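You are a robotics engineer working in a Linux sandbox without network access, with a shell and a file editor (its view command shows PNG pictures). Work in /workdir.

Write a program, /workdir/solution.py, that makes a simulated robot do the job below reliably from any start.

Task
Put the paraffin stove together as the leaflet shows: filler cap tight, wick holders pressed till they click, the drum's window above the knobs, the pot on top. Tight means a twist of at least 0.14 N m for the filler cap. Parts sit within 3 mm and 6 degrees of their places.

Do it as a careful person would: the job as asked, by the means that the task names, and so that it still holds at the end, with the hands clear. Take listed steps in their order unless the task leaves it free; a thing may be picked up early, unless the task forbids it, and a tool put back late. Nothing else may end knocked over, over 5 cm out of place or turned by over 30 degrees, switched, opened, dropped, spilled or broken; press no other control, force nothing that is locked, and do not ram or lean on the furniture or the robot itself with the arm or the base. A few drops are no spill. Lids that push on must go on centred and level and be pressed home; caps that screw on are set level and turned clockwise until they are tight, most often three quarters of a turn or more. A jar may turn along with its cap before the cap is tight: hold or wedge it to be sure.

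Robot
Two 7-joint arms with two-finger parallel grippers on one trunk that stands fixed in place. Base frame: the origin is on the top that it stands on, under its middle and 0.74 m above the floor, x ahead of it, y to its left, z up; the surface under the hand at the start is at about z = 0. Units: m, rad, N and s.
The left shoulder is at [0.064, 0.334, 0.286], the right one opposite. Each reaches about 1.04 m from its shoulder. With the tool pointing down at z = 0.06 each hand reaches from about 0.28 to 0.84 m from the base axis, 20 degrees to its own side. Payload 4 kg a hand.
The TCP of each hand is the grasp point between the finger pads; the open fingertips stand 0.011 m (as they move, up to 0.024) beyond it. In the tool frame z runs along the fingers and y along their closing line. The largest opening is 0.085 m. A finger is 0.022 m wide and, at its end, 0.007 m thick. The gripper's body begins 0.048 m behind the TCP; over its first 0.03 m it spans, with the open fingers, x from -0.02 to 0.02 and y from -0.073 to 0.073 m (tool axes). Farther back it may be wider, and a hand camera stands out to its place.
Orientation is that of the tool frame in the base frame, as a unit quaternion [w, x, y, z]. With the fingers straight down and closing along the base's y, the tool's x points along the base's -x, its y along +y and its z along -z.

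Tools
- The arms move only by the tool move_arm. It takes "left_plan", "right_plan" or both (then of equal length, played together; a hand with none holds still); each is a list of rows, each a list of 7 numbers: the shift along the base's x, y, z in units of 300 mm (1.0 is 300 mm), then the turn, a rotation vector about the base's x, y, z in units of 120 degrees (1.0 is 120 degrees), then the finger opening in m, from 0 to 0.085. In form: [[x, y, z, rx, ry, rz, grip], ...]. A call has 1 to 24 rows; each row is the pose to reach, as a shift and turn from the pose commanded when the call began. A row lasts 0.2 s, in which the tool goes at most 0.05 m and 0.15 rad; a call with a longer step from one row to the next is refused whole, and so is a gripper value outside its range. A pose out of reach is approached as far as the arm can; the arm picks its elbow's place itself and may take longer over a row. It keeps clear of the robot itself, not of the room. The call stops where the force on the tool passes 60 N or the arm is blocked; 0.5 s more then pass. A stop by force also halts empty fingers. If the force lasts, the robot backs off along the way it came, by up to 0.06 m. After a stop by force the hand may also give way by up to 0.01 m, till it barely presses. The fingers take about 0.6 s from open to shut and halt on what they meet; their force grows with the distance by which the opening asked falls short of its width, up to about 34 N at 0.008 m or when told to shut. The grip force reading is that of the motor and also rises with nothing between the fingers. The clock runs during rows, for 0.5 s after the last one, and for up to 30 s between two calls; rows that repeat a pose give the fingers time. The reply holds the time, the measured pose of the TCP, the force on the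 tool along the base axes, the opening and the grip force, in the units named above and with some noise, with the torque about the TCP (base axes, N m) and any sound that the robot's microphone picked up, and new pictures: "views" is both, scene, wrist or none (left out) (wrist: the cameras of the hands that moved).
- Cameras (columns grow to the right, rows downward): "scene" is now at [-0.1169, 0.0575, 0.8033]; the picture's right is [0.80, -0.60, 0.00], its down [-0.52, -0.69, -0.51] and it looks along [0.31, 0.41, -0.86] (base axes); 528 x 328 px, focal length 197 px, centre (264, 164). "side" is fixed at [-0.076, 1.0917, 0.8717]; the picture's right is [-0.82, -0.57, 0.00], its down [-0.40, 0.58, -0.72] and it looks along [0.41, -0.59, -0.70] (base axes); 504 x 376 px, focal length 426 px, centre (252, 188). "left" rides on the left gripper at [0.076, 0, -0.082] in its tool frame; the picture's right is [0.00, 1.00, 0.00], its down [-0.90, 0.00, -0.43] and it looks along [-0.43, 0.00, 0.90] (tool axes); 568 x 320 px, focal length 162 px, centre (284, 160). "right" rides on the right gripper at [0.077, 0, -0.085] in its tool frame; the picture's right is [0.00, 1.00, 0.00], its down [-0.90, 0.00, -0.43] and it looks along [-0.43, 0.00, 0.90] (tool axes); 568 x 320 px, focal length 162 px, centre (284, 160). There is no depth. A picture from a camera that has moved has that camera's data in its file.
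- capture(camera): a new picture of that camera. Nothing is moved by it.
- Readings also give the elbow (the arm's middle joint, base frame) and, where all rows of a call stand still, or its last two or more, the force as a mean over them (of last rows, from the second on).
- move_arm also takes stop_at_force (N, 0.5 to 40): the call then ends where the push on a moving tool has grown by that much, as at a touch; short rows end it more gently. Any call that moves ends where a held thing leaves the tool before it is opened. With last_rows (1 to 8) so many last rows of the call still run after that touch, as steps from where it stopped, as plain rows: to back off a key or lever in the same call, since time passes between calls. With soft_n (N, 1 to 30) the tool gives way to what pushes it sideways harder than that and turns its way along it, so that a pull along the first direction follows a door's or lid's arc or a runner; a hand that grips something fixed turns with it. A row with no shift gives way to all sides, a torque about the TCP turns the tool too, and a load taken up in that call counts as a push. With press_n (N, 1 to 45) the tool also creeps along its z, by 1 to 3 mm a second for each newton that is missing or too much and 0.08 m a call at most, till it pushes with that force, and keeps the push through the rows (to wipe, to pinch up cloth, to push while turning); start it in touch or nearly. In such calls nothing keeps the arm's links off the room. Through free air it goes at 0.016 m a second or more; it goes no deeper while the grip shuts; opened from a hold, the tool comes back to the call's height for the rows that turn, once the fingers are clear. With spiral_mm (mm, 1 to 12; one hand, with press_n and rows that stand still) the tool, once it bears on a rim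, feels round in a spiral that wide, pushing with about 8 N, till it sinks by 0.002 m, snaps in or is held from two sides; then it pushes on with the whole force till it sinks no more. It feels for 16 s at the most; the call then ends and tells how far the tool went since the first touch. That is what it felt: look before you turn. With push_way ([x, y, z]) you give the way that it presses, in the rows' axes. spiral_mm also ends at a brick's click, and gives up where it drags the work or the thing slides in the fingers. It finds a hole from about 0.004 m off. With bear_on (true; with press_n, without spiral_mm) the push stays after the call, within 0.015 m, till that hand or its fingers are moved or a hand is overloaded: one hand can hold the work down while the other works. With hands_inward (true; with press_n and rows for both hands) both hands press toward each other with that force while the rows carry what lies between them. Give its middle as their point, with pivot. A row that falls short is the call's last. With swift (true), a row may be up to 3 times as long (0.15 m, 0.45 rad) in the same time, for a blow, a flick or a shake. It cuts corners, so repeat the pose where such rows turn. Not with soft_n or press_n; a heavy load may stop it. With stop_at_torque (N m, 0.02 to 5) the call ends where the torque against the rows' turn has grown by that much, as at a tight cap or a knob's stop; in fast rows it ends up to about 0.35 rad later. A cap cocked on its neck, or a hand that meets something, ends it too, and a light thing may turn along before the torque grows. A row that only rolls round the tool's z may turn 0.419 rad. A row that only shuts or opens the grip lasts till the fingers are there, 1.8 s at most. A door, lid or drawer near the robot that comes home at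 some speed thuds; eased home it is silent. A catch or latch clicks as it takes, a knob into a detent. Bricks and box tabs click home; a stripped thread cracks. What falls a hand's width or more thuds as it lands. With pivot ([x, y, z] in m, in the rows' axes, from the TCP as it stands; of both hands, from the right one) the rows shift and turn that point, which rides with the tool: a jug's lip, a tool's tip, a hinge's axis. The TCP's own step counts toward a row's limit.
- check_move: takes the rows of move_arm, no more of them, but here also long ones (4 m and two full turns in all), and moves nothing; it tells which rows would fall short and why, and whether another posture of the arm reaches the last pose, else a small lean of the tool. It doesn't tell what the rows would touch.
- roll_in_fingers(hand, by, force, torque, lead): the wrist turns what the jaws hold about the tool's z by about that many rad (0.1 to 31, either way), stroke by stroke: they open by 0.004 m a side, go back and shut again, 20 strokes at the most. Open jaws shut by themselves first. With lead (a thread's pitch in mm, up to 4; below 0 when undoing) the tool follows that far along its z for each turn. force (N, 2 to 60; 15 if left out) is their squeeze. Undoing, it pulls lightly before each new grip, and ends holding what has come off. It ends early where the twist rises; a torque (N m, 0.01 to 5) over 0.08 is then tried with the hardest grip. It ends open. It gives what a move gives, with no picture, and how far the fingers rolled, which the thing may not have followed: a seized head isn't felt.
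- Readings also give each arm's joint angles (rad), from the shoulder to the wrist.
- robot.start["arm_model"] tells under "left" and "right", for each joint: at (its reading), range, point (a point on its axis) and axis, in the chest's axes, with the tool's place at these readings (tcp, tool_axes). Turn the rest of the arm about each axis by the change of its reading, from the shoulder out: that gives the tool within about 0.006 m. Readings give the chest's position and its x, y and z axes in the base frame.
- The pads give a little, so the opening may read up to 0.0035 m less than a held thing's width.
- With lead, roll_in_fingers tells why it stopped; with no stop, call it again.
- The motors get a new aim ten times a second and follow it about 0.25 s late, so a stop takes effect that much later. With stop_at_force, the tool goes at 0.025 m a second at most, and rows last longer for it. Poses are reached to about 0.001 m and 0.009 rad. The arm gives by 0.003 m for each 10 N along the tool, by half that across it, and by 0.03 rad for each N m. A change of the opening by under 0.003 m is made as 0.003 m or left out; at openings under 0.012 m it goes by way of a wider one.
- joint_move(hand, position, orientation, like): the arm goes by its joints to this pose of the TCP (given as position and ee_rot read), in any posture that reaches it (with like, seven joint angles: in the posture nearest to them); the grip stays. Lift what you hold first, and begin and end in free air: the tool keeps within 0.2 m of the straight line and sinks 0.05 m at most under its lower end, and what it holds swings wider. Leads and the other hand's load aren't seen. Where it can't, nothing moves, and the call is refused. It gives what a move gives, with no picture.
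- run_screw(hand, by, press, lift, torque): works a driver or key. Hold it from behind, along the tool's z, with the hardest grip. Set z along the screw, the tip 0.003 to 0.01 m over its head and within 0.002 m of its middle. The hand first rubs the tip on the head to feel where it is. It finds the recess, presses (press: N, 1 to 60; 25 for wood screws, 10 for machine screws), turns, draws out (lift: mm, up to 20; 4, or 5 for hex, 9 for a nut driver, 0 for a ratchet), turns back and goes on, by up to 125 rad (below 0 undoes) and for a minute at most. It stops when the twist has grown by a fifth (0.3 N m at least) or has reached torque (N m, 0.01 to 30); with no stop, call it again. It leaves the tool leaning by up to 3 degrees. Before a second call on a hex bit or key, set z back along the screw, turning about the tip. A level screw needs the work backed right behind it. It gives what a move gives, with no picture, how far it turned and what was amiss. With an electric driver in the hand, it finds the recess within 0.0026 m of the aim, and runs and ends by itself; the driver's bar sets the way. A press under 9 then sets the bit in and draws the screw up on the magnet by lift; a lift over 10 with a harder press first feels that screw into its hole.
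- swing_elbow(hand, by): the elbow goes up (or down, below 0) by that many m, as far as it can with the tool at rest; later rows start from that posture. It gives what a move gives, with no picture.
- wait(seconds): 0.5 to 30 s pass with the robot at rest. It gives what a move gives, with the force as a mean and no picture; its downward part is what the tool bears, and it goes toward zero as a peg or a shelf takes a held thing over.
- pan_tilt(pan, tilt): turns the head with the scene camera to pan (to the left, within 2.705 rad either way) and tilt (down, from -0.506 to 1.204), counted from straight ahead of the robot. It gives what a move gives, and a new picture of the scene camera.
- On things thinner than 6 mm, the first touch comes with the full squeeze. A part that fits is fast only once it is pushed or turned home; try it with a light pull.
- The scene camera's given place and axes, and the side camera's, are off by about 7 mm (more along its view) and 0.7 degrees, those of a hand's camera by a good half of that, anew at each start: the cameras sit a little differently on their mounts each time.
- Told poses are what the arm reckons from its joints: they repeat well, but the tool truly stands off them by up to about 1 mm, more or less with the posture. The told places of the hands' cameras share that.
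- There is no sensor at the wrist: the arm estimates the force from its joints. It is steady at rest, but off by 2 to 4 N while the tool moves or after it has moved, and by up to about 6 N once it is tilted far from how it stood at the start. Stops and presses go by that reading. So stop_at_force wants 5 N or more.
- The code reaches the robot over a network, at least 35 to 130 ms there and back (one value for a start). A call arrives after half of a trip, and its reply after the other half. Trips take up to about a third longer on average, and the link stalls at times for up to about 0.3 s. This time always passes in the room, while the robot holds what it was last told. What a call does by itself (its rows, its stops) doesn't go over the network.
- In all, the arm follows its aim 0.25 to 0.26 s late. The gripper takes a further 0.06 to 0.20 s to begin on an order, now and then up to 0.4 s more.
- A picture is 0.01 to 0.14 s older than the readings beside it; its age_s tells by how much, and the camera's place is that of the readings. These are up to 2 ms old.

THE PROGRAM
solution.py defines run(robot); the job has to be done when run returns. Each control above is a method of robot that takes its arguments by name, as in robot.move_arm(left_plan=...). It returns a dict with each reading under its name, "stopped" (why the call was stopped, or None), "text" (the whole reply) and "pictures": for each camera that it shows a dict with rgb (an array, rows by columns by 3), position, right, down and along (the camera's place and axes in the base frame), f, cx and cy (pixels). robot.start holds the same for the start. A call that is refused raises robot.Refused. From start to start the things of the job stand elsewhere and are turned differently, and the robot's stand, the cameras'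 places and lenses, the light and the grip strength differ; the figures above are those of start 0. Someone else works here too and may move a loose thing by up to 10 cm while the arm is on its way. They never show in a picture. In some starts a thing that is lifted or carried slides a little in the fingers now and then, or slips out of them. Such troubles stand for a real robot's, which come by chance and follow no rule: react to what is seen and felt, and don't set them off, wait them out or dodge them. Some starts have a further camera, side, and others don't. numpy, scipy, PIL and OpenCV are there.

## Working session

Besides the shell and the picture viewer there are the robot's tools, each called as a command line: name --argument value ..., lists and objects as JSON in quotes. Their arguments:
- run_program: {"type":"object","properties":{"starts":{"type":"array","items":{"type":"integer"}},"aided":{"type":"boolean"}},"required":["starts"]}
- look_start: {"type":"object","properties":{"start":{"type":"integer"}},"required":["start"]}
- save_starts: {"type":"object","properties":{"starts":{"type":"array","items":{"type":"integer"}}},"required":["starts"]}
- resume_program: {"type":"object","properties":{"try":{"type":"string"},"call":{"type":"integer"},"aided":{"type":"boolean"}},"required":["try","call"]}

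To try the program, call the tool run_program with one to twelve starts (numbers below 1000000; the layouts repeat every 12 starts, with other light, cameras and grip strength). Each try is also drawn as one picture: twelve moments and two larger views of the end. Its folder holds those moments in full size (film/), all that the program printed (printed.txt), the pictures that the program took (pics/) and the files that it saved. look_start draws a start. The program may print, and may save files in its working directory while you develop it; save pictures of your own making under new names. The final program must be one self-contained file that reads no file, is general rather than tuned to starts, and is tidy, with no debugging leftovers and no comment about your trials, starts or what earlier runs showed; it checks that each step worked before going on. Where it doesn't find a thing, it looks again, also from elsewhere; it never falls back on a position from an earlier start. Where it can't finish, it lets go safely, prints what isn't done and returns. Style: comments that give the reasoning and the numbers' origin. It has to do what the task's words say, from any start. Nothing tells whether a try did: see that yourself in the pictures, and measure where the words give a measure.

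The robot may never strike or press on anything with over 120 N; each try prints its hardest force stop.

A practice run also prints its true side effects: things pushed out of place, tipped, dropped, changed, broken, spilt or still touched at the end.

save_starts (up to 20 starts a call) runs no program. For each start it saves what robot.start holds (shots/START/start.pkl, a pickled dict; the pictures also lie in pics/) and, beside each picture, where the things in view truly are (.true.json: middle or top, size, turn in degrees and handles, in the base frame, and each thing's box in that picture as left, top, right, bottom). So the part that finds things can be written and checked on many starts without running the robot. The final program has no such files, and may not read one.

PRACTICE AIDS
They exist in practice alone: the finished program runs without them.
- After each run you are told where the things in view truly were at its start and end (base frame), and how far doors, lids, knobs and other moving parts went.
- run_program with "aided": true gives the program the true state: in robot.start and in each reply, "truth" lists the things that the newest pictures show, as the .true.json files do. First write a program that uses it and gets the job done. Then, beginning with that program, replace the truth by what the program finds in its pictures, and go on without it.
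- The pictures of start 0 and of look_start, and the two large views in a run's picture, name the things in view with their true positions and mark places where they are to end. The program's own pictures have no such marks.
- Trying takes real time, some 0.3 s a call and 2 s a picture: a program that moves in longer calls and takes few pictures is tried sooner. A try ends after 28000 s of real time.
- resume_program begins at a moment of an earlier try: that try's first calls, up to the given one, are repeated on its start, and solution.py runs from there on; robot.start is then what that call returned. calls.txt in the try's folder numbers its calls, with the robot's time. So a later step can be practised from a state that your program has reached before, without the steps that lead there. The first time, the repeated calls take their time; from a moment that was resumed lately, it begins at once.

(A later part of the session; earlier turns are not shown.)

```bash
cd /workdir && ls && wc -l src/*.py && cat build.sh && cat lg.sh && ls runs | tail -8
```

```text
__pycache__
build.sh
cast.pkl
dv.py
e1.py
e2.py
e3.py
e4.py
e5.py
e6.py
ed.py
fall.txt
final_a.py
final_b.py
g_tank.py
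geo.py
lg.sh
lib0.py
mont.py
pics
pm.py
runs
shots
solution.py
src
src_b
start0
t1.py
t2.py
t_a.py
t_bal.py
t_bal2.py
t_cal.py
t_cast.py
t_clear.py
t_drum.py
t_drum2.py
t_e.py
t_fall.py
t_fall2.py
t_find.py
t_fk.py
t_fk2.py
t_flame.py
t_hand.py
t_hold.py
t_hold2.py
t_hold3.py
t_ik.py
t_leaf.py
t_leaf2.py
t_marks.py
t_mask.py
t_mask2.py
t_plan.py
t_plan2.py
t_resc.py
t_resc2.py
t_resc3.py
t_route.py
t_route2.py
t_route3.py
t_route4.py
t_shape.py
t_shape2.py
t_stat.py
t_swing.py
t_tq.py
t_turn.py
t_win.py
t_win2.py
v
x_drop.py
x_drop2.py
x_pot.py
x_room.py
   832 src/a_vision.py
   402 src/b_arm.py
   756 src/c_job.py
    62 src/d_dev.py
  2052 total
#!/bin/bash
# build.sh dev | final
cd /workdir
if [ "$1" = dev ]; then cat src/a_vision.py src/b_arm.py src/c_job.py src/d_dev.py > solution.py
else cat src/a_vision.py src/b_arm.py src/c_job.py | grep -v '#DEV$' > solution.py; fi
python3 -m py_compile solution.py && wc -l solution.py
#!/bin/bash
# lg.sh run-number [grep -v pattern]
f=$(ls -d /workdir/runs/*_start$1 | tail -1)/log.txt
grep -v '^~' $f | grep -vE "${2:-XXXX}" | sed -E 's/ +/ /g; s/\[ /[/g; s/ \]/]/g; s/\[-?0\. -?0\. -?0\.\] \[-?0\. -?0\. -?0\.\]/same/' | cut -c1-170
032_start9
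033_start0
033_start4
033_start79
034_start2
034_start5
035_start2
035_start5
```

```bash
cd /workdir && ./lg.sh 2 | grep -E "TROUBLE|track tank|clearing|aside" | head -40
```

```text
 121.1 c55 TROUBLE the pot slipped out of the fingers
 204.2 c90 TROUBLE the pot had fallen and has been set down anew
 275.0 c119 TROUBLE the pot slipped out of the fingers
 360.5 c155 TROUBLE the pot had fallen and has been set down anew
 425.3 c182 TROUBLE the pot slipped out of the fingers
 548.8 c230 TROUBLE the flame cap was in the way and has been set down anew
 645.0 c262 TROUBLE the flame cap was in the way and has been set down anew
 730.8 c297 TROUBLE the pot had fallen and has been set down anew
```

```bash
cd /workdir && cat src/c_job.py
```

```text
# ---------------------------------------------------------------- the job

class Grip:
    """How a part is taken and seated.

    The grasp point lies `height` over its foot, `aside` of its axis and `lead` beyond the TCP.
    The fingers read `width` on it and come with `opening`.  Its foot meets what it goes on
    at the height `entry` over the table, and is home at `seat`.
    """

    def __init__(self, height, lead, width, opening, entry, seat, aside=0.0):
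        self.height, self.lead, self.width, self.opening = height, lead, width, opening
        self.entry, self.seat, self.aside = entry, seat, aside
        self.loose = width + 0.016      # the opening that lets go of it

    def poses(self, leans, lying=False):
        """Tool poses in the part's frame, by (side and lean, yaw).

        On a part that lies, the fingertips keep their half width (0.011 m) off the floor.
        """
        lead = max(self.lead, finger_tip(self.width) + 0.011 - self.width / 2) if lying else self.lead
        return np.array([[pose(self.height * UP) @ facing(yaw, lean) @ pose((0, side, -lead)) for yaw in YAWS]
                         for side in {self.aside, -self.aside} for lean in leans])


# These follow from the shapes above; the widths are up to 0.001 m less, as the pads give.
GRIPS = {
    "wick holder": Grip(0.022, 0.011, 0.031, 0.055, 0.078, 0.050),
    "filler cap": Grip(0.013, 0.0175, 0.0324, 0.054, 0.072, 0.067),     # it then screws down by 0.005
    "flame cap": Grip(0.040, 0.006, 0.0404, 0.064, 0.086, 0.055),
    "drum": Grip(0.095, 0.010, 0.003, 0.030, 0.0605, 0.050, aside=0.068),       # pinched by its wall
    "grate": Grip(0.014, 0.0125, 0.053, 0.072, 0.160, 0.151),       # the fingers wedge between its spokes
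    "pot": Grip(0.084, 0.010, 0.053, 0.085, 0.173, 0.173),
}
SPINS = np.array([upright((0, 0, 0), yaw) for yaw in YAWS])
LEANS = rad([0, -10, -20, -30, -40, 10, 20])        # farther that way the camera would come down on the part
# The filler cap sinks by 0.002 m a turn, so its 0.005 m of thread take just under two and a half turns.
PITCH, THREAD = 0.002 / (2 * np.pi), rad(890)
TIGHT = 0.2         # N m: the task's 0.14, and some more for the reading's error
# The leaflet has the filler cap and the wick holders in one step; the task names the cap first.
STEPS = ([("filler cap", NECK)] + [(kind, tube) for kind in ("wick holder", "flame cap") for tube in TUBES]
         + [(kind, np.zeros(3)) for kind in ("drum", "grate", "pot")])
TOPPLERS = ("filler cap", "wick holder", "flame cap", "pot")        # drum and grate are too wide to fall over
ONLY = None  #DEV


def slant(T):
    """What leaning tool poses cost: 1 at 18 degrees; at 7 sideways, since the fingers come straight down."""
    return (np.arccos(np.clip(-T[..., 2, 2], -1, 1)) / rad(18)) ** 2 + (T[..., 2, 1] / rad(7)) ** 2


class Job:
    """What is known of the stove and its parts, and the steps that put it together."""

    def __init__(self, robot):
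        self.robot = robot
        self.hands = [Hand(robot, name) for name in ("left", "right")]
        self.room = Room(self.hands)
        self.things = self.room.things
        self.tank, self.hand, self.done, self.overviews = None, None, [], []
        self.trays, self.missing = [], [Thing(kind, np.eye(4)) for kind, _ in STEPS]
        self.screwed = 0.0      # how far the filler cap has been turned
        self.window_seen = False

    # ------------------------------------------------ looking

    def park(self, hand):
        if norm(hand.pose[:3, 3] - hand.parking[:3, 3]) > 0.02:
            self.room.go(hand, hand.parking, OPEN)

    def use(self, hand):
        """Makes a hand the working one; the other gets out of its way."""
        if self.hand not in (None, hand):
            self.park(self.hand)
        self.hand = hand
        if not hand.calibrated:
            self.calibrate(hand)

    def look(self, target, distance, **wishes):
        """A view of the target from the working hand, by the best pose that the arm gets to."""
        for _ in range(3):
            cost, T = self.room.lookout(self.hand, target, distance, **wishes)
            log("look", np.round(target, 3), distance, round(float(cost), 1), quiet=cost < 6)  #DEV
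            if cost > 100:
                break
            try:
                self.room.go(self.hand, T, OPEN)
                return self.hand.view()
            except Trouble:     # thrice, which bars that pose: there are plenty of others to look from
                self.room.failures += 3 * [(self.hand.name, T)]
        raise Trouble("the hand can't get to where it would see")

    def head_view(self, pan):
        return View(self.hands[0].call("pan_tilt", pan=float(pan), tilt=1.0)["pictures"]["scene"])

    def calibrate(self, hand):
        """Finds how the camera really sits on the hand; it is told only to about 0.01 m.

        The tank stands still while the hand turns and sinks over it, so only one
        mount makes five views agree.  If they can't agree within 2.5 pixels, the tank
        was moved, and the older views are dropped.
        """
        tank, told = self.tank, hand.mount
        marks = np.vstack([0.06 * radial(rad([0, 90, 180, 270])), NECK, [[0, 0, 0.03]]]) + 0.05 * UP
        marks[-1, 2] = top = max(t.place[2] + t.shape.height for t in riders(tank, self.things))
        seen, blind = [], 0

        def misses(x):
            hand.mount, tank.pose = told @ pose(x[:3], x[3:6]), upright((x[6], x[7], 0), x[8])
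            errors = [(v.project(apply(tank.pose, marks)) - pixels).ravel() for v, pixels in seen]
            return np.hstack(errors + [30 * x[:6]])     # a slight pull toward the told mount

        for distance, twist in [(0.30, 0.0), (0.28, 1.7), (0.17, 1.7), (0.17, -1.7), (0.28, -1.7)] * 3:
            view = self.look(apply(tank.pose, np.array([0.025, 0, top - 0.02])), distance, twist=twist)
            if not find(tank, self.things, [view], tank.place, 0.2, sink=0.01):
                log("calibrate: tank not found"); show(view, [tank], self.things, "nocal")  #DEV
                blind += 1
                if blind > 2 + 2 * len(seen):
                    break
                continue
            fit(tank, self.things, [view], [0.004, 0.004, 0.01, 0.02, 0.02, 0.02])
            seen.append((view, view.project(apply(tank.pose, marks))))
            while True:
                result = least_squares(misses, np.r_[np.zeros(6), tank.place[:2], yaw_of(tank.pose)])
                log("calibrate", len(seen), np.round(np.abs(result.fun).max(), 2), np.round(result.x, 4), quiet=np.abs(result.fun).max() < 1)  #DEV
                if np.abs(misses(result.x)).max() < 2.5 or len(seen) == 1:
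                    break
                seen.pop(0)
            self.room.carve([view])
            if len(seen) == 5:
                views = [v for v, _ in seen]
                fit(tank, self.things, views, [0.004, 0.004, 0, 0, 0, 0.02], hand)
                log("mount", np.round(hand.mount[:3, 3], 4), round(support([tank], self.things, views), 2))  #DEV
                hand.calibrated = True
                self.overviews += views
                return
        hand.mount = told
        raise Trouble("the tank does not show clearly, or does not stand still")

    def look_round(self, near=None, wanted=None):
        """Looks for the missing parts till all, or the wanted one, are found.

        It looks at a place, on the trays, round the place and round the tank: each time from two
        sides and from 0.3 m, where a picture takes in a whole tray.
        """
        places = sorted(self.trays, key=lambda tray: 0 if near is None else norm(tray - near))
        if near is not None:
            places = [near, *places, *(near + 0.2 * radial(rad([0, 120, 240, 60, 180, 300])))]
        for place in places + list(apply(self.tank.pose, 0.35 * radial(rad([0, 180, 60, 120, 240, 300])))):
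            if not self.missing or wanted in self.things:
                return
            try:
                views = [self.look(place, 0.3, twist=twist) for twist in (-0.9, 0.9)]
            except Trouble:
                continue
            absent = set()
            # Wide parts first: a small model may fit a piece of a larger part, but not the other way round.
            for part in sorted(self.missing, key=lambda part: -part.shape.radius):
                if part.kind not in absent and find(part, self.things + [part], views, place, 0.27):
                    self.missing.remove(part)
                    self.things.append(part)
                    part.home = part.place if part.home is None else part.home
                    log("found", part.kind, np.round(part.place, 3), round(support([part], self.things, views), 2), truth_error(part), quiet=truth_size(part) < 3)  #DEV
                else:
                    absent.add(part.kind)
            if wanted and wanted.kind in TOPPLERS:
                self.look_fallen(wanted, views, place)
            self.room.carve(views)

    def examine(self, part):
        """Measures a part closely from three sides, as it may lean or lie; tells if it shows."""
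        views = []
        for side in radial(rad([0, 120, 240])):
            with suppress(Trouble):
                views.append(self.look(part.middle, 0.17, way=unit(0.6 * side - UP)))
        seen = len(views) > 1 and find_fallen(part, self.things, views, part.middle)
        for v in views: show(v, [part], self.things, "examine")  #DEV
        log("examine", part.kind, seen, np.round(part.middle, 3), round(np.degrees(part.tilt)), round(support([part], self.things, views), 2), truth_error(part))  #DEV
        return seen

    def look_fallen(self, part, views, near):
        """Sees whether a part that was just found leans, or whether one that wasn't lies at a patch of its colour."""
        if part in self.things:
            self.examine(part)
            return
        size = part.shape.radius
        spots = colour_peaks(MARKS[part.kind][0], TRAY_FLOOR + size, 2 * size, views, 30, self.things)
        for spot in sorted(spots, key=lambda spot: norm(spot - near))[:4]:
            part.pose = pose(spot)
            if stand(part, self.things, views) and find_fallen(part, self.things + [part], views, spot):
                self.things.append(part)
                if self.examine(part):
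                    self.missing.remove(part)
                    return
                self.things.remove(part)

    def find_tank(self):
        """Looks with the head for teal at the height of the tank's top, and at each such patch with a hand.

        Returns the pictures that it took on the way.
        """
        views = [View(p, next((h for h in self.hands if h.name == name), None))
                 for name, p in self.robot.start["pictures"].items()]
        self.room.carve(views)
        for pans in ((-0.7, 0.7), (1.5, 0.5, -0.5, -1.5)):
            for hand in self.hands:
                self.park(hand)
            views += [self.head_view(pan) for pan in pans]
            self.room.carve(views)
            for place in colour_peaks("teal", 0.05, 0.18, views, 3):
                self.tank = Thing("tank", upright(place * [1, 1, 0]))
                self.things[:] = [self.tank]
                hand = min(self.hands, key=lambda h: self.room.lookout(h, place, 0.3)[0] + norm(h.shoulder - place))
                try:
                    self.use(hand)
                    return views + self.overviews
                except Trouble as trouble:
                    print(f"At a teal patch: {trouble}.")
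            self.things.clear()
            views = []
        raise Trouble("the tank was not found")

    def survey(self):
        """Finds the tank, the trays round it and the parts."""
        views = self.find_tank()
        self.trays = [spot for spot in colour_peaks("tray", 0.0, 0.28, views, 4) if norm(spot - self.tank.place) < 0.7]
        log("trays", np.round(self.trays, 2)[:, :2].tolist())  #DEV
        self.look_round()
        show_map(self)  #DEV

    def track(self, thing, view):
        """Measures a standing thing anew, and whatever else the view shows to have been moved."""
        before = thing.pose  #DEV
        seen = follow(thing, self.things, [view])
        log("track" if seen else "LOST", thing.kind, np.round(thing.place, 3), "moved", np.round(1000 * (thing.place - before[:3, 3])[:2], 1), round(support(riders(thing, self.things), self.things, [view]), 2), truth_error(thing), quiet=seen and norm(thing.place - before[:3, 3]) < 0.002)  #DEV
        show(view, [t for t in self.things if t is thing or t.parent is not None], self.things, thing.kind if seen else "lost")  #DEV
        for other in self.things:
            top = apply(other.pose, other.shape.height * UP + 0.02 * radial(rad([0, 120, 240])))
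            if (other is not thing and other.parent is None and norm(view.eye - other.place) < 0.3
                    and view.shows(top, self.things).all() and not plausible(other, self.things, [view], 0.3)):
                before = other.pose
                if not (follow(other, self.things, [view]) and plausible(other, self.things, [view], 0.6)):
                    other.pose = before
                log("  other", other.kind, np.round(1000 * (other.place - before[:3, 3])[:2], 1), truth_error(other), quiet=norm(other.pose - before) < 1e-6)  #DEV
        return seen

    def seek(self, thing):
        """Looks for a thing that is not where it was, at last also with the other hand."""
        place = thing.place * [1, 1, 0]
        smaller = [t for t in self.things if t.parent is None and t.shape.radius < thing.shape.radius < 0.03]
        other = next(hand for hand in self.hands if hand is not self.hand)
        # A small part may have been taken for a still smaller one, so these are doubted too.
        for hand, doubted in ((self.hand, [thing]), (self.hand, smaller), (other, [])):
            self.use(hand)
            if thing is self.tank:
                for offset in [np.zeros(3), *(0.15 * radial(rad([0, 120, 240])))]:
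                    with suppress(Trouble):
                        if find(thing, self.things, [self.look(place + offset + 0.05 * UP, 0.3)], place, 0.2):
                            return
            else:
                self.missing += [t for t in self.things if t in doubted]
                self.things[:] = [t for t in self.things if t not in doubted]
                self.look_round(place, thing)
                if thing in self.things:
                    return
        raise Trouble(f"the {thing.kind} was not found")

    def find_window(self, drum, side):
        """Looks round the drum from a side on till its window shows, and shows squarely enough.

        One view finds the window within about 50 degrees.  Where the arm can't get round, the window
        is supposed in the unseen part of the wall; it is looked at again on the stove.  `square` is
        the cosine of the view to the window; 0.45 gives its turn to about a degree.
< truncated lines 276-485 >
...= (grip.entry + 0.04 if part.kind == "filler cap" else top + 0.03) - grip.seat
        low = grip.entry + 0.006 - grip.seat
        turns = SPINS[::round(PERIOD.get(part.kind, YAWS[1]) / YAWS[1])]
        turn, height = None, high
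        for _ in range(10):
            goals = self.seat(part.kind, where) @ turns @ inv(part.local)
            if turn is None:
                cost = (self.room.cost(hand, goals, grip.width + 0.012, high)
                        + 0.15 * np.abs(hand.twist(goals) - hand.twist()))
                turn = cost.argmin()
                log("put", round(float(cost.min()), 1), "twist", round(float(hand.twist(goals[turn])), 1), quiet=cost.min() < 6)  #DEV
                if cost.min() > 30:
                    raise Trouble(f"the {part.kind} can't be seated as it is held")
                self.room.go(hand, raised(goals[turn], high))
            elif height == low and hand.lower(raised(goals[turn], low)) > 0.003:
                self.put_back()
                raise Trouble(f"the {part.kind} met something above its seat")
            else:
                hand.shift(raised(goals[turn], height))
            view = hand.view()
            kept = part.local  #DEV
            follow_held(part, self.things, view, hand.pose @ pose(grip.lead * UP))
            log("hold", [round(float(s), 2) for s, _ in DEV["options"]], np.round(1000 * (part.local - kept)[:3, 3], 1), np.round(np.degrees(turn_of(part.local @ inv(kept))), 1), truth_error(part), truth_local(part), quiet=norm(part.local - kept) < 0.04 and norm((part.local - kept)[:3, 3]) < 0.002 and truth_size(part) < 2)  #DEV
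            brass = part.kind in ("wick holder", "filler cap")      # small and shiny, they show fewer edges
            if support([part], self.things, [view]) < (0.3 if brass else 0.45):
                self.put_back()
                raise Trouble(f"the {part.kind} has come askew in the fingers")
            if not self.track(self.tank, view):
                hand.shift(raised(goals[turn], high + 0.08))
                if not self.track(self.tank, hand.view()):
                    raise Trouble("the tank is not where it was")
                turn, height = None, high
                continue
            goal = self.seat(part.kind, where) @ turns[turn] @ inv(part.local)
            change = norm(apply(goal, part.local[:3, 3]) - apply(goals[turn], part.local[:3, 3]))
            if change > 0.004:      # the tank or the part has moved: rise and aim anew
                if height == low:
                    hand.rise(high - low)
                turn, height = (None if change > 0.015 else turn), high
            elif height == high:
                height = low
                if not hand.reaches(goal):
                    self.room.failures.append((hand.name, goal))
                    turn, height = None, high
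            else:
                if norm((goal - hand.pose)[:2, 3]) > 0.0006:
                    hand.shift(raised(goal, low))
                return goal
        raise Trouble(f"the {part.kind} could not be brought over its seat")

    def click_home(self):
        """Presses a held wick holder, harder each time, till it clicks; push fits take up to 30 N."""
        hand = self.hand
        for force in (28, 34, 42):
            hand.move([hand.pose], rest=14, press_n=force, push_way=[0, 0, -1])
            clicked = "snap" in str(hand.reply.get("heard"))
            if clicked:
                break
        hand.move([hand.pose], rest=4, press_n=4, push_way=[0, 0, -1])     # eases off, so that the arm won't spring
        return clicked

    def put(self, part, where, feel):
        """Seats the held part and lets go; with `feel` it feels round for the way in if it meets a rim.

        It is sent 0.008 m past its seat, so that the touch, and not the model, ends the move.
        """
        hand, grip = self.hand, GRIPS[part.kind]
        goal = self.aim(part, where)
        # A holder is in once it is 4 mm down its tube; the rest go all the way by themselves.
        allowed = grip.entry - grip.seat - 0.004 if part.kind == "wick holder" else 0.003
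        left = hand.lower(raised(goal, -0.008)) - 0.008
        if left > allowed:      # the force reading may have stopped it for nothing
            left = hand.lower(raised(goal, -0.008)) - 0.008
        if left > allowed and feel and part.kind != "pot":
            hand.move([hand.pose], press_n=12, push_way=[0, 0, -1], spiral_mm=4)
            left = hand.pose[2, 3] - goal[2, 3]
        log("down", part.kind, "left %.1f" % (1000 * left), "off", np.round(1000 * (hand.pose - goal)[:2, 3], 1), quiet=(0.006 < left < 0.012 if part.kind == "wick holder" else abs(left) < 0.0015))  #DEV
        clicked = part.kind != "wick holder" or left <= allowed and self.click_home()
        if left > allowed or not clicked:
            hand.rise(grip.entry - grip.seat + 0.02)
            raise Trouble(f"the {part.kind} did not go home")
        self.let_go()
        part.pose = upright([*part.place[:2], grip.seat], yaw_of(part.pose))
        part.attach(self.tank)

    def let_go(self):
        """Opens just enough to clear the part, as its neighbours are near, and rises."""
        hand = self.hand
        part, hand.held = hand.held, None
        part.attach(None)
        hand.grip(GRIPS[part.kind].loose)
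        hand.rise()

    def put_back(self, berth=None):
        """Sets the held part down at its berth, or another; if the hand can't get there, where it is.

        It may hang lower than is thought, so it is carried high.
        """
        hand, part, high = self.hand, self.hand.held, 2 * HOVER
        hand.rise()
        berth = self.berth(part) if berth is None else berth
        goals = berth @ SPINS @ inv(part.local)
        cost = self.room.cost(hand, goals, GRIPS[part.kind].opening, high) + slant(goals)
        with suppress(Trouble):
            self.room.go(hand, raised(goals[(cost + 0.15 * np.abs(hand.twist(goals) - hand.twist())).argmin()], high))
        if hand.held:
            hand.lower(raised(hand.pose, -part.lowest - 0.008))
            self.let_go()
            part.pose = upright([*part.place[:2], min(berth[2, 3], TRAY_FLOOR)], yaw_of(part.pose))

    def fault(self, part, where, view):
        """Measures a part on the stove; tells what is amiss unless it is within 3 mm and 4 degrees.

        The task allows 6 degrees; 2 are left for the measure's error.  The camera looks aslant,
        so a part that sits too high shows as standing aside.
        """
        self.track(self.tank, view)
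        kept = part.local
        fit(part, self.things, [view], [0.002, 0.002, 0, 0, 0, 0.02 * (part.kind in PERIOD)])
        off = inv(self.seat(part.kind, where)) @ part.pose
        turned = abs(wrap(yaw_of(off), PERIOD[part.kind])) if part.kind in PERIOD else 0
        log("inspect", part.kind, np.round(1000 * off[:2, 3], 1), "turn %.1f" % np.degrees(turned), round(support([part], self.things, [view]), 2), truth_error(part), quiet=norm(off[:2, 3]) < 0.0018 and turned < 0.035 and truth_size(part) < 1.5)  #DEV
        show(view, riders(self.tank, self.things), self.things, "inspect")  #DEV
        if not plausible(part, self.things, [view], 0.35):
            part.local = kept
            return f"the {part.kind} is not seen on its seat"
        if norm(off[:2, 3]) > 0.003 or turned > rad(4):
            return f"the {part.kind} sits {1000 * norm(off[:2, 3]):.1f} mm and {np.degrees(turned):.0f} degrees off"
        return None

    def inspect(self, part, where):
        """Checks a seated part, in doubt by a second look; one that is amiss is left to be taken again."""
        if part.kind == "drum":
            kept, known = part.local, self.window_seen
            self.find_window(part, yaw_of(self.tank.pose) - np.pi / 2)
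            if known and not self.window_seen:      # bare wall all round bears out what was seen before
                part.local = kept
        fault = (self.fault(part, where, self.hand.view())
                 and self.fault(part, where, self.look(part.place + part.shape.height * UP, 0.15)))
        if fault and part.kind == "wick holder":    # it has clicked, so it is home and must not be pulled at
            part.local = pose(where + GRIPS[part.kind].seat * UP)
        elif fault:
            part.attach(None)
            raise Trouble(fault)

    def plan_stroke(self, cap):
        """The cost, hand, tool pose in the cap's frame and clockwise turn (30 to 120 degrees) of the best stroke."""
        grasps = GRIPS[cap.kind].poses(LEANS)
        options = []
        for hand in self.hands:
            cost = self.room.cost(hand, cap.pose @ grasps, GRIPS[cap.kind].loose, HOVER)
            for steps in (3, 6, 9, 12):
                worst = np.max([np.roll(cost, k, axis=1) for k in range(steps + 1)], axis=0)
                total = worst + (LEANS[:, None] / rad(15)) ** 2 + 24 / steps + 1.5 * (hand is not self.hand)
                row, yaw = np.unravel_index(total.argmin(), total.shape)
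                options.append((total.min(), hand, grasps[row, yaw], steps * YAWS[1]))
        return min(options, key=lambda option: option[0])

    def stroke(self, cap, grasp, sweep, steps=1, **options):
        """Grips the filler cap, turns it clockwise in so many steps, lets go and turns back.

        Returns whether the turn was stopped, and the most twist that the cap bore at rest.  The
        reading drifts by about 0.1 N m, so the higher of two with open fingers is taken off.
        """
        hand, axis, step = self.hand, cap.pose, sweep / steps
        hand.shift(axis @ grasp)
        idle, readings = hand.torque, []
        self.shut_on(cap)
        for k in range(steps):
            angles = step * (k + eased(step / ROW_TURN))
            stopped = hand.move([axis @ upright(-PITCH * a * UP, -a) @ grasp for a in angles], **options)
            readings.append(hand.torque)
        angle = -yaw_of(hand.pose @ inv(axis @ grasp))
        hand.grip(GRIPS[cap.kind].loose)
        borne = max(readings) - max(idle, hand.torque)
        holding = (idle, readings, hand.torque)  #DEV
        self.screwed += angle
        cap.local = upright(NECK + (GRIPS[cap.kind].seat - PITCH * min(self.screwed, THREAD)) * UP)
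        hand.move([axis @ upright((0, 0, 0), -a) @ grasp for a in angle * (1 - eased(angle / ROW_TURN))])
        log("  turn", round(np.degrees(angle)), round(np.degrees(self.screwed)), bool(stopped), holding, round(borne, 2), truth_yaw(cap), truth_error(self.tank), quiet=not stopped and borne < 0.1)  #DEV
        return stopped, borne

    def tighten(self, cap):
        """Screws the filler cap down till its thread is run in and it is measured to be tight.

        Long strokes end at a rise of the torque, but that reading wanders while the arm moves.
        So the proof is a short twist that is held.  Past about 0.4 N m the pads just slip, which
        spares the thread; as they slip the twist comes and goes, so it is read every 4 degrees.
        The tank is watched after each stroke, in case it turns along.
        """
        cap.local = upright(NECK + cap.local[2, 3] * UP)
        _, hand, grasp, sweep = self.approach(cap, lambda: self.plan_stroke(cap))
        probe, jams, limit = self.screwed > THREAD, 0, max(self.screwed, THREAD) + rad(200)
        while self.screwed < limit and jams < 4:
            if probe:
                borne = self.stroke(cap, grasp, rad(20), steps=5)[1]
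                if borne >= TIGHT and self.screwed > THREAD + rad(10):
                    hand.rise()
                    return
                jams += borne >= TIGHT
                probe = borne >= TIGHT / 2
            else:
                probe = self.stroke(cap, grasp, sweep, stop_at_torque=0.3)[0]
            probe = probe or self.screwed > THREAD - rad(10)
            before = cap.place
            if not self.track(self.tank, hand.view()) or norm(cap.place - before) > 0.004:
                hand.rise()
                raise Trouble("the tank has moved")
        self.room.failures.append((hand.name, hand.pose))       # in another posture the torque may read better
        hand.rise()
        raise Trouble("the filler cap " + ("jams" if jams else "does not get tight"))

    # ------------------------------------------------ the whole

    def handiest(self, kind, where):
        free = [t for t in self.things if t.kind == kind and t not in self.done]
        return min(free, key=lambda t: self.plan(t, self.seat(kind, where))[0])

    def mount(self, kind, where):
        """Takes the handiest part of a kind, seats it and checks it; after a trouble it goes on from what is left."""
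        while self.missing:     # only with all parts found is it sure that none is taken for another
            self.missing[0].pose = self.tank.pose
            self.seek(self.missing[0])
        part = self.handiest(kind, where)
        for attempt in range(12):
            try:
                if self.hand.held and (self.hand.held is not part or attempt % 2 == 0):     # a new hold may do better
                    self.put_back()
                if part.parent is None:
                    if attempt and part.grounded:
                        self.seek(part)
                        part = self.handiest(kind, where)       # a fallen one is best left till there is room
                    self.take(part, where)
                if part.parent is self.hand:
                    self.put(part, where, feel=attempt > 0)
                if kind != "filler cap" or not self.screwed:
                    self.inspect(part, where)
                if kind == "filler cap":
                    self.tighten(part)
                self.done.append(part)
                self.room.failures.clear()
                return
            except Trouble as trouble:
                print(f"Trying again: {trouble}.")
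                show(self.hand.view(), [part], self.things, "trouble"); log("TROUBLE", trouble, truth_error(part))  #DEV
        raise Trouble(f"the {kind} could not be put in place")

    def leave(self):
        """Sets down what is still held, and takes the hands clear."""
        for hand in self.hands:
            try:
                if hand.held:
                    self.put_back()
                self.park(hand)
            except Trouble as trouble:
                print(f"While taking the {hand.name} hand away: {trouble}.")


def run(robot):
    """Does the job, or as much of it as works, and leaves the hands empty and clear."""
    robot = Spy(robot)  #DEV
    job = Job(robot)
    try:
        job.survey()
        for kind, where in STEPS:
            if ONLY and kind not in ONLY: continue  #DEV
            job.mount(kind, where)
        print("The stove is together.")
    except Trouble as trouble:
        print(f"Stopped: {trouble}. Not done:", ", ".join(kind for kind, _ in STEPS[len(job.done):]))
    job.leave()
    dev_end(job)  #DEV
```

```bash
cd /workdir && sed -n 274,487p src/c_job.py
```

```text
        is supposed in the unseen part of the wall; it is looked at again on the stove.  `square` is
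        the cosine of the view to the window; 0.45 gives its turn to about a degree.
        """
        views, sides, best = [], list(side + rad([0, 65, -65, 130, -130, 180])), 0
        while sides and len(views) < 9 and best < 0.45:
            side = sides.pop(0)
            target, way = drum.place + 0.07 * radial(side) + 0.06 * UP, unit(-radial(side) - 0.7 * UP)
            if views and self.room.lookout(self.hand, target, 0.17, way)[0] > 20:
                continue
            views.append(self.look(target, 0.17, way=way))
            if not self.track(drum.parent or drum, views[-1]):
                self.seek(drum.parent or drum)
                sides.insert(0, side)
                continue
            kept = drum.pose
            found = read_window(drum, self.things, views[-1:])
            window = yaw_of(drum.pose) - np.pi / 2
            square = found * radial(window) @ unit(views[-1].eye - drum.place - 0.07 * radial(window) - 0.05 * UP)
            if square > best:
                sides, best = sides if best else list(window + rad([30, -30, 0])), square
            elif best:
                drum.pose = kept
            else:
                read_window(drum, self.things, views)
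            show(views[-1], [drum], self.things, "window"); log("window", found, round(float(square), 2), round(np.degrees(yaw_of(drum.pose)), 1), truth_error(drum))  #DEV
        self.window_seen = best > 0

    # ------------------------------------------------ taking

    def seat(self, kind, where):
        """The pose in which a part is home, centred on what it goes over."""
        local = pose(where + GRIPS[kind].seat * UP)
        under = {"flame cap": "wick holder", "grate": "drum", "pot": "grate"}.get(kind)
        for rider in self.done:
            if rider.kind == under and norm(rider.local[:2, 3] - where[:2]) < 0.01:
                # Nothing centres the pot: it goes midway between the grate's middle and the tank's.
                local[:2, 3] = rider.local[:2, 3] / (2 if kind == "pot" else 1)
        return self.tank.pose @ local

    def berth(self, part):
        """The pose in which to stand a loose part: at its home, or nearer the tray's middle if something is there."""
        start = part.middle * [1, 1, 0] + TRAY_FLOOR * UP if part.home is None else part.home
        tray = min(self.trays, key=lambda tray: norm(tray - start), default=start)
        spots = np.linspace(start, [*tray[:2], start[2]], 20)
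        others = [thing for thing in self.things if thing is not part]
        gaps = np.min([thing.shape.distance(apply(inv(thing.pose), spots + 0.01 * UP)) for thing in others], 0)
        return pose(spots[np.minimum(gaps, part.shape.radius + 0.02).argmax()])

    def refuge(self, part, seat):
        """The pose in which to set a part down for now, such that its whole way to the seat costs least.

        That is upright in a clearing or, for a fallen part, at its berth.  If the hand has no room to
        take that aslant, or it is upside down, it is at first only laid in a clearing, pointing a handy way.
        """
        def priced(*way):
            poses, total = [part.pose, *way, seat], 0
            for start, goal in zip(poses, poses[1:]):
                part.pose = start
                total += self.plan(part, goal)[0]
            part.pose = poses[0]
            return -total, way[0]

        spots = [pose(spot) for spot in self.room.clearings(part.place)]
        options = [priced(spot) for spot in (spots + [self.berth(part)] if part.fallen or not spots else spots)]
        if part.fallen and best_of(options)[0] < -25:       # no way in two stages costs much less
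            lying = pose((-part.shape.height / 2, 0, part.shape.radius), (0, np.pi / 2, 0))
            options += [priced(spot @ spin @ lying, spot) for spot in spots for spin in SPINS[::6]]
        log("refuge", [round(-float(o[0])) for o in options], np.round(best_of(options)[1][:3, 2:].T, 2).tolist())  #DEV
        return best_of(options)[1]

    def plan(self, part, seat):
        """The cheapest (cost, hand, tool pose in the part's frame) to take a part and put it on its seat.

        Leaning, turning the wrist and changing hands cost a little, too.  A fallen part is taken
        aslant, so that the hand leans about as far one way to take it as the other way to set it down.
        """
        grip, period, leans = GRIPS[part.kind], PERIOD.get(part.kind, rad(10)), LEANS
        if part.fallen:
            leans = np.outer([-1, 1], (part.tilt + np.arccos(seat[2, 2])) / 2 + span(rad(30), rad(10))).ravel()
        grasps = grip.poses(leans, part.fallen)
        take, put = part.pose @ grasps, seat @ grasps
        barred = 1e3 * (np.abs(wrap(YAWS[:, None] - YAWS, period)) > 0.01)      # the turn that the part may get
        if part.kind == "grate":        # the fingers only fit between its spokes
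            barred += 1e3 * (np.abs(wrap(YAWS, period)) > 0.01)
        options = []
        for hand in self.hands:
            cost = ((self.room.cost(hand, take, grip.opening, HOVER) + slant(take) / 2)[:, :, None]
                    + (self.room.cost(hand, put, grip.width + 0.012, HOVER + 0.02, skip=part) + slant(put) / 2)[:, None]
                    + 0.15 * np.abs(hand.twist(take)[:, :, None] - hand.twist(put)[:, None, :])
                    + barred + 1.5 * (hand is not self.hand))
            row, yaw, _ = np.unravel_index(cost.argmin(), cost.shape)
            options.append((cost.min(), hand, grasps[row, yaw]))
        return min(options, key=lambda option: option[0])

    def approach(self, part, planner):
        """Brings open fingers round the part in stages, seeing at each that it still stands there.

        The stages are: hovering, just over the part, and round it.  The open fingers have 0.01 m of
        room a side, so a part that is found 0.005 m off is approached anew.  The planner gives
        (cost, hand, tool pose in the part's frame, ...); its last choice is returned.
        """
        grip, choice, stage = GRIPS[part.kind], None, 0
        for _ in range(16):
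            if choice is None:
                choice = planner()
                cost, hand, grasp = choice[:3]
                log("plan", part.kind, hand.name, round(float(cost), 1), "lean", round(np.degrees(np.arccos(-grasp[2, 2]))), quiet=cost < 6)  #DEV
                if cost > 45:
                    raise Blocked(f"neither hand can get at the {part.kind}")
                self.use(hand)
                self.room.go(hand, raised(part.pose @ grasp, HOVER), grip.opening)
                stage, free = 0, hand.reaches(part.pose @ grasp)
            elif stage < 2:
                hand.shift(raised(part.pose @ grasp, (HOVER, 0.036)[stage]))
            else:
                free = hand.lower(part.pose @ grasp) < 0.003
            base = part.parent or part      # what is fixed to the tank is measured with it
            before, kept = part.pose, base.pose
            seen = self.track(base, hand.view())
            moved = norm(part.place - before[:3, 3])
            # A measure from three sides is surer than this one, and one from above than one from between the fingers.
            if seen and moved < (0.01 if part.fallen else 0.004 if stage == 2 else 0):
                base.pose, moved = kept, 0
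                if free and stage == 2:
                    return choice
            crowded = self.room.cost(hand, part.pose @ grasp, grip.opening, HOVER) > cost + 12
            if seen and free and not crowded and moved < (0.0025 if stage else 0.005):
                stage += 1
                continue
            if stage:
                hand.rise(before[2, 3] + grasp[2, 3] + HOVER - hand.pose[2, 3])
            if not seen:
                self.seek(base)
            if not (seen and free) and norm(part.place - before[:3, 3]) < 0.004:        # the grasp is to blame
                self.room.failures.append((hand.name, before @ grasp))
            if part.kind == "drum" and (moved > 0.012 or not seen):
                self.find_window(part, yaw_of(part.pose) - np.pi / 2)
            if moved > 0.01 or crowded or not (seen and free):
                choice = None
            stage = 0
        raise Trouble(f"the fingers could not be brought round the {part.kind}")

    def shut_on(self, part):
        """Shuts the fingers, and backs off unless they read the part's width."""
        hand, grip = self.hand, GRIPS[part.kind]
        hand.grip(0.0)
        # Leaning fingers wedge between the grate's spokes farther out.
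        if hand.gap < grip.width / 2 or abs(hand.gap - grip.width) > (0.012 if part.kind == "grate" else 0.004):
            gap = hand.gap
            self.room.failures.append((hand.name, hand.pose))
            hand.grip(grip.opening)
            hand.rise()
            raise Trouble(f"the fingers shut to {gap:.4f} m, which is not the {part.kind}'s width")

    def take(self, part, where, aside=False):
        """Picks a part up, held so that it can be seated; for the drum that needs the window's place.

        A part that has fallen over, or that has to go `aside` as it is in the way, is only set down anew.
        """
        def planner():
            seat = self.seat(part.kind, where)
            if not (part.fallen or aside):
                return *self.plan(part, seat), None
            if part.fallen and part.kind == "pot":      # lifted by its neck, it swings nearly upright by itself
                return *self.plan(part, part.pose), self.berth(part)
            refuge = self.refuge(part, seat)
            return *self.plan(part, refuge), refuge

        if part.kind == "drum" and part.grounded:
            self.use(planner()[1])
            away = self.hand.shoulder - part.place
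            self.find_window(part, np.arctan2(away[1], away[0]))
        try:
            _, hand, grasp, refuge = self.approach(part, planner)
        except Blocked:
            if not aside:
                self.make_room(part, where)
            raise
        self.shut_on(part)
        if part.grounded and not part.fallen:
            part.home = part.place
        part.attach(hand)
        part.local[1, 3] = inv(grasp)[1, 3]     # the fingers have centred it between them
        if part.kind == "grate":                # and set the grate square to themselves
            part.local = inv(GRIPS[part.kind].poses([0])[0, 0])
        hand.held = part
        hand.rise(step=0.025)
        if refuge is not None:
            if part.kind == "pot":
                hand.rise()
                follow_swing(part, self.things, hand.view(), hand.pose @ pose(GRIPS["pot"].lead * UP))
            self.put_back(refuge)
            raise Trouble(f"the {part.kind} {'was in the way' if aside else 'had fallen'} and has been set down anew")

    def make_room(self, part, where):
        """Sets aside the nearest part that a hand can get at, of those within the gripper's span of this one."""
        for other in sorted(self.things, key=lambda other: norm(other.middle - part.middle))[1:]:
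            if other.kind in TOPPLERS and other.grounded and norm(other.middle - part.middle) < 0.146:
                with suppress(Blocked):
                    self.take(other, where, aside=True)

    # ------------------------------------------------ seating

    def aim(self, part, where):
        """Carries the held part to just over its seat; returns the tool pose at which it is home.

        Part and tank are measured in one picture, so that the camera's error falls out: first
        well over the stove, then 0.006 m over the entry, till two such measures agree.
        """
        hand, grip = self.hand, GRIPS[part.kind]
        top = max(t.place[2] + t.shape.height for t in riders(self.tank, self.things))
        high = (grip.entry + 0.04 if part.kind == "filler cap" else top + 0.03) - grip.seat
        low = grip.entry + 0.006 - grip.seat
        turns = SPINS[::round(PERIOD.get(part.kind, YAWS[1]) / YAWS[1])]
```

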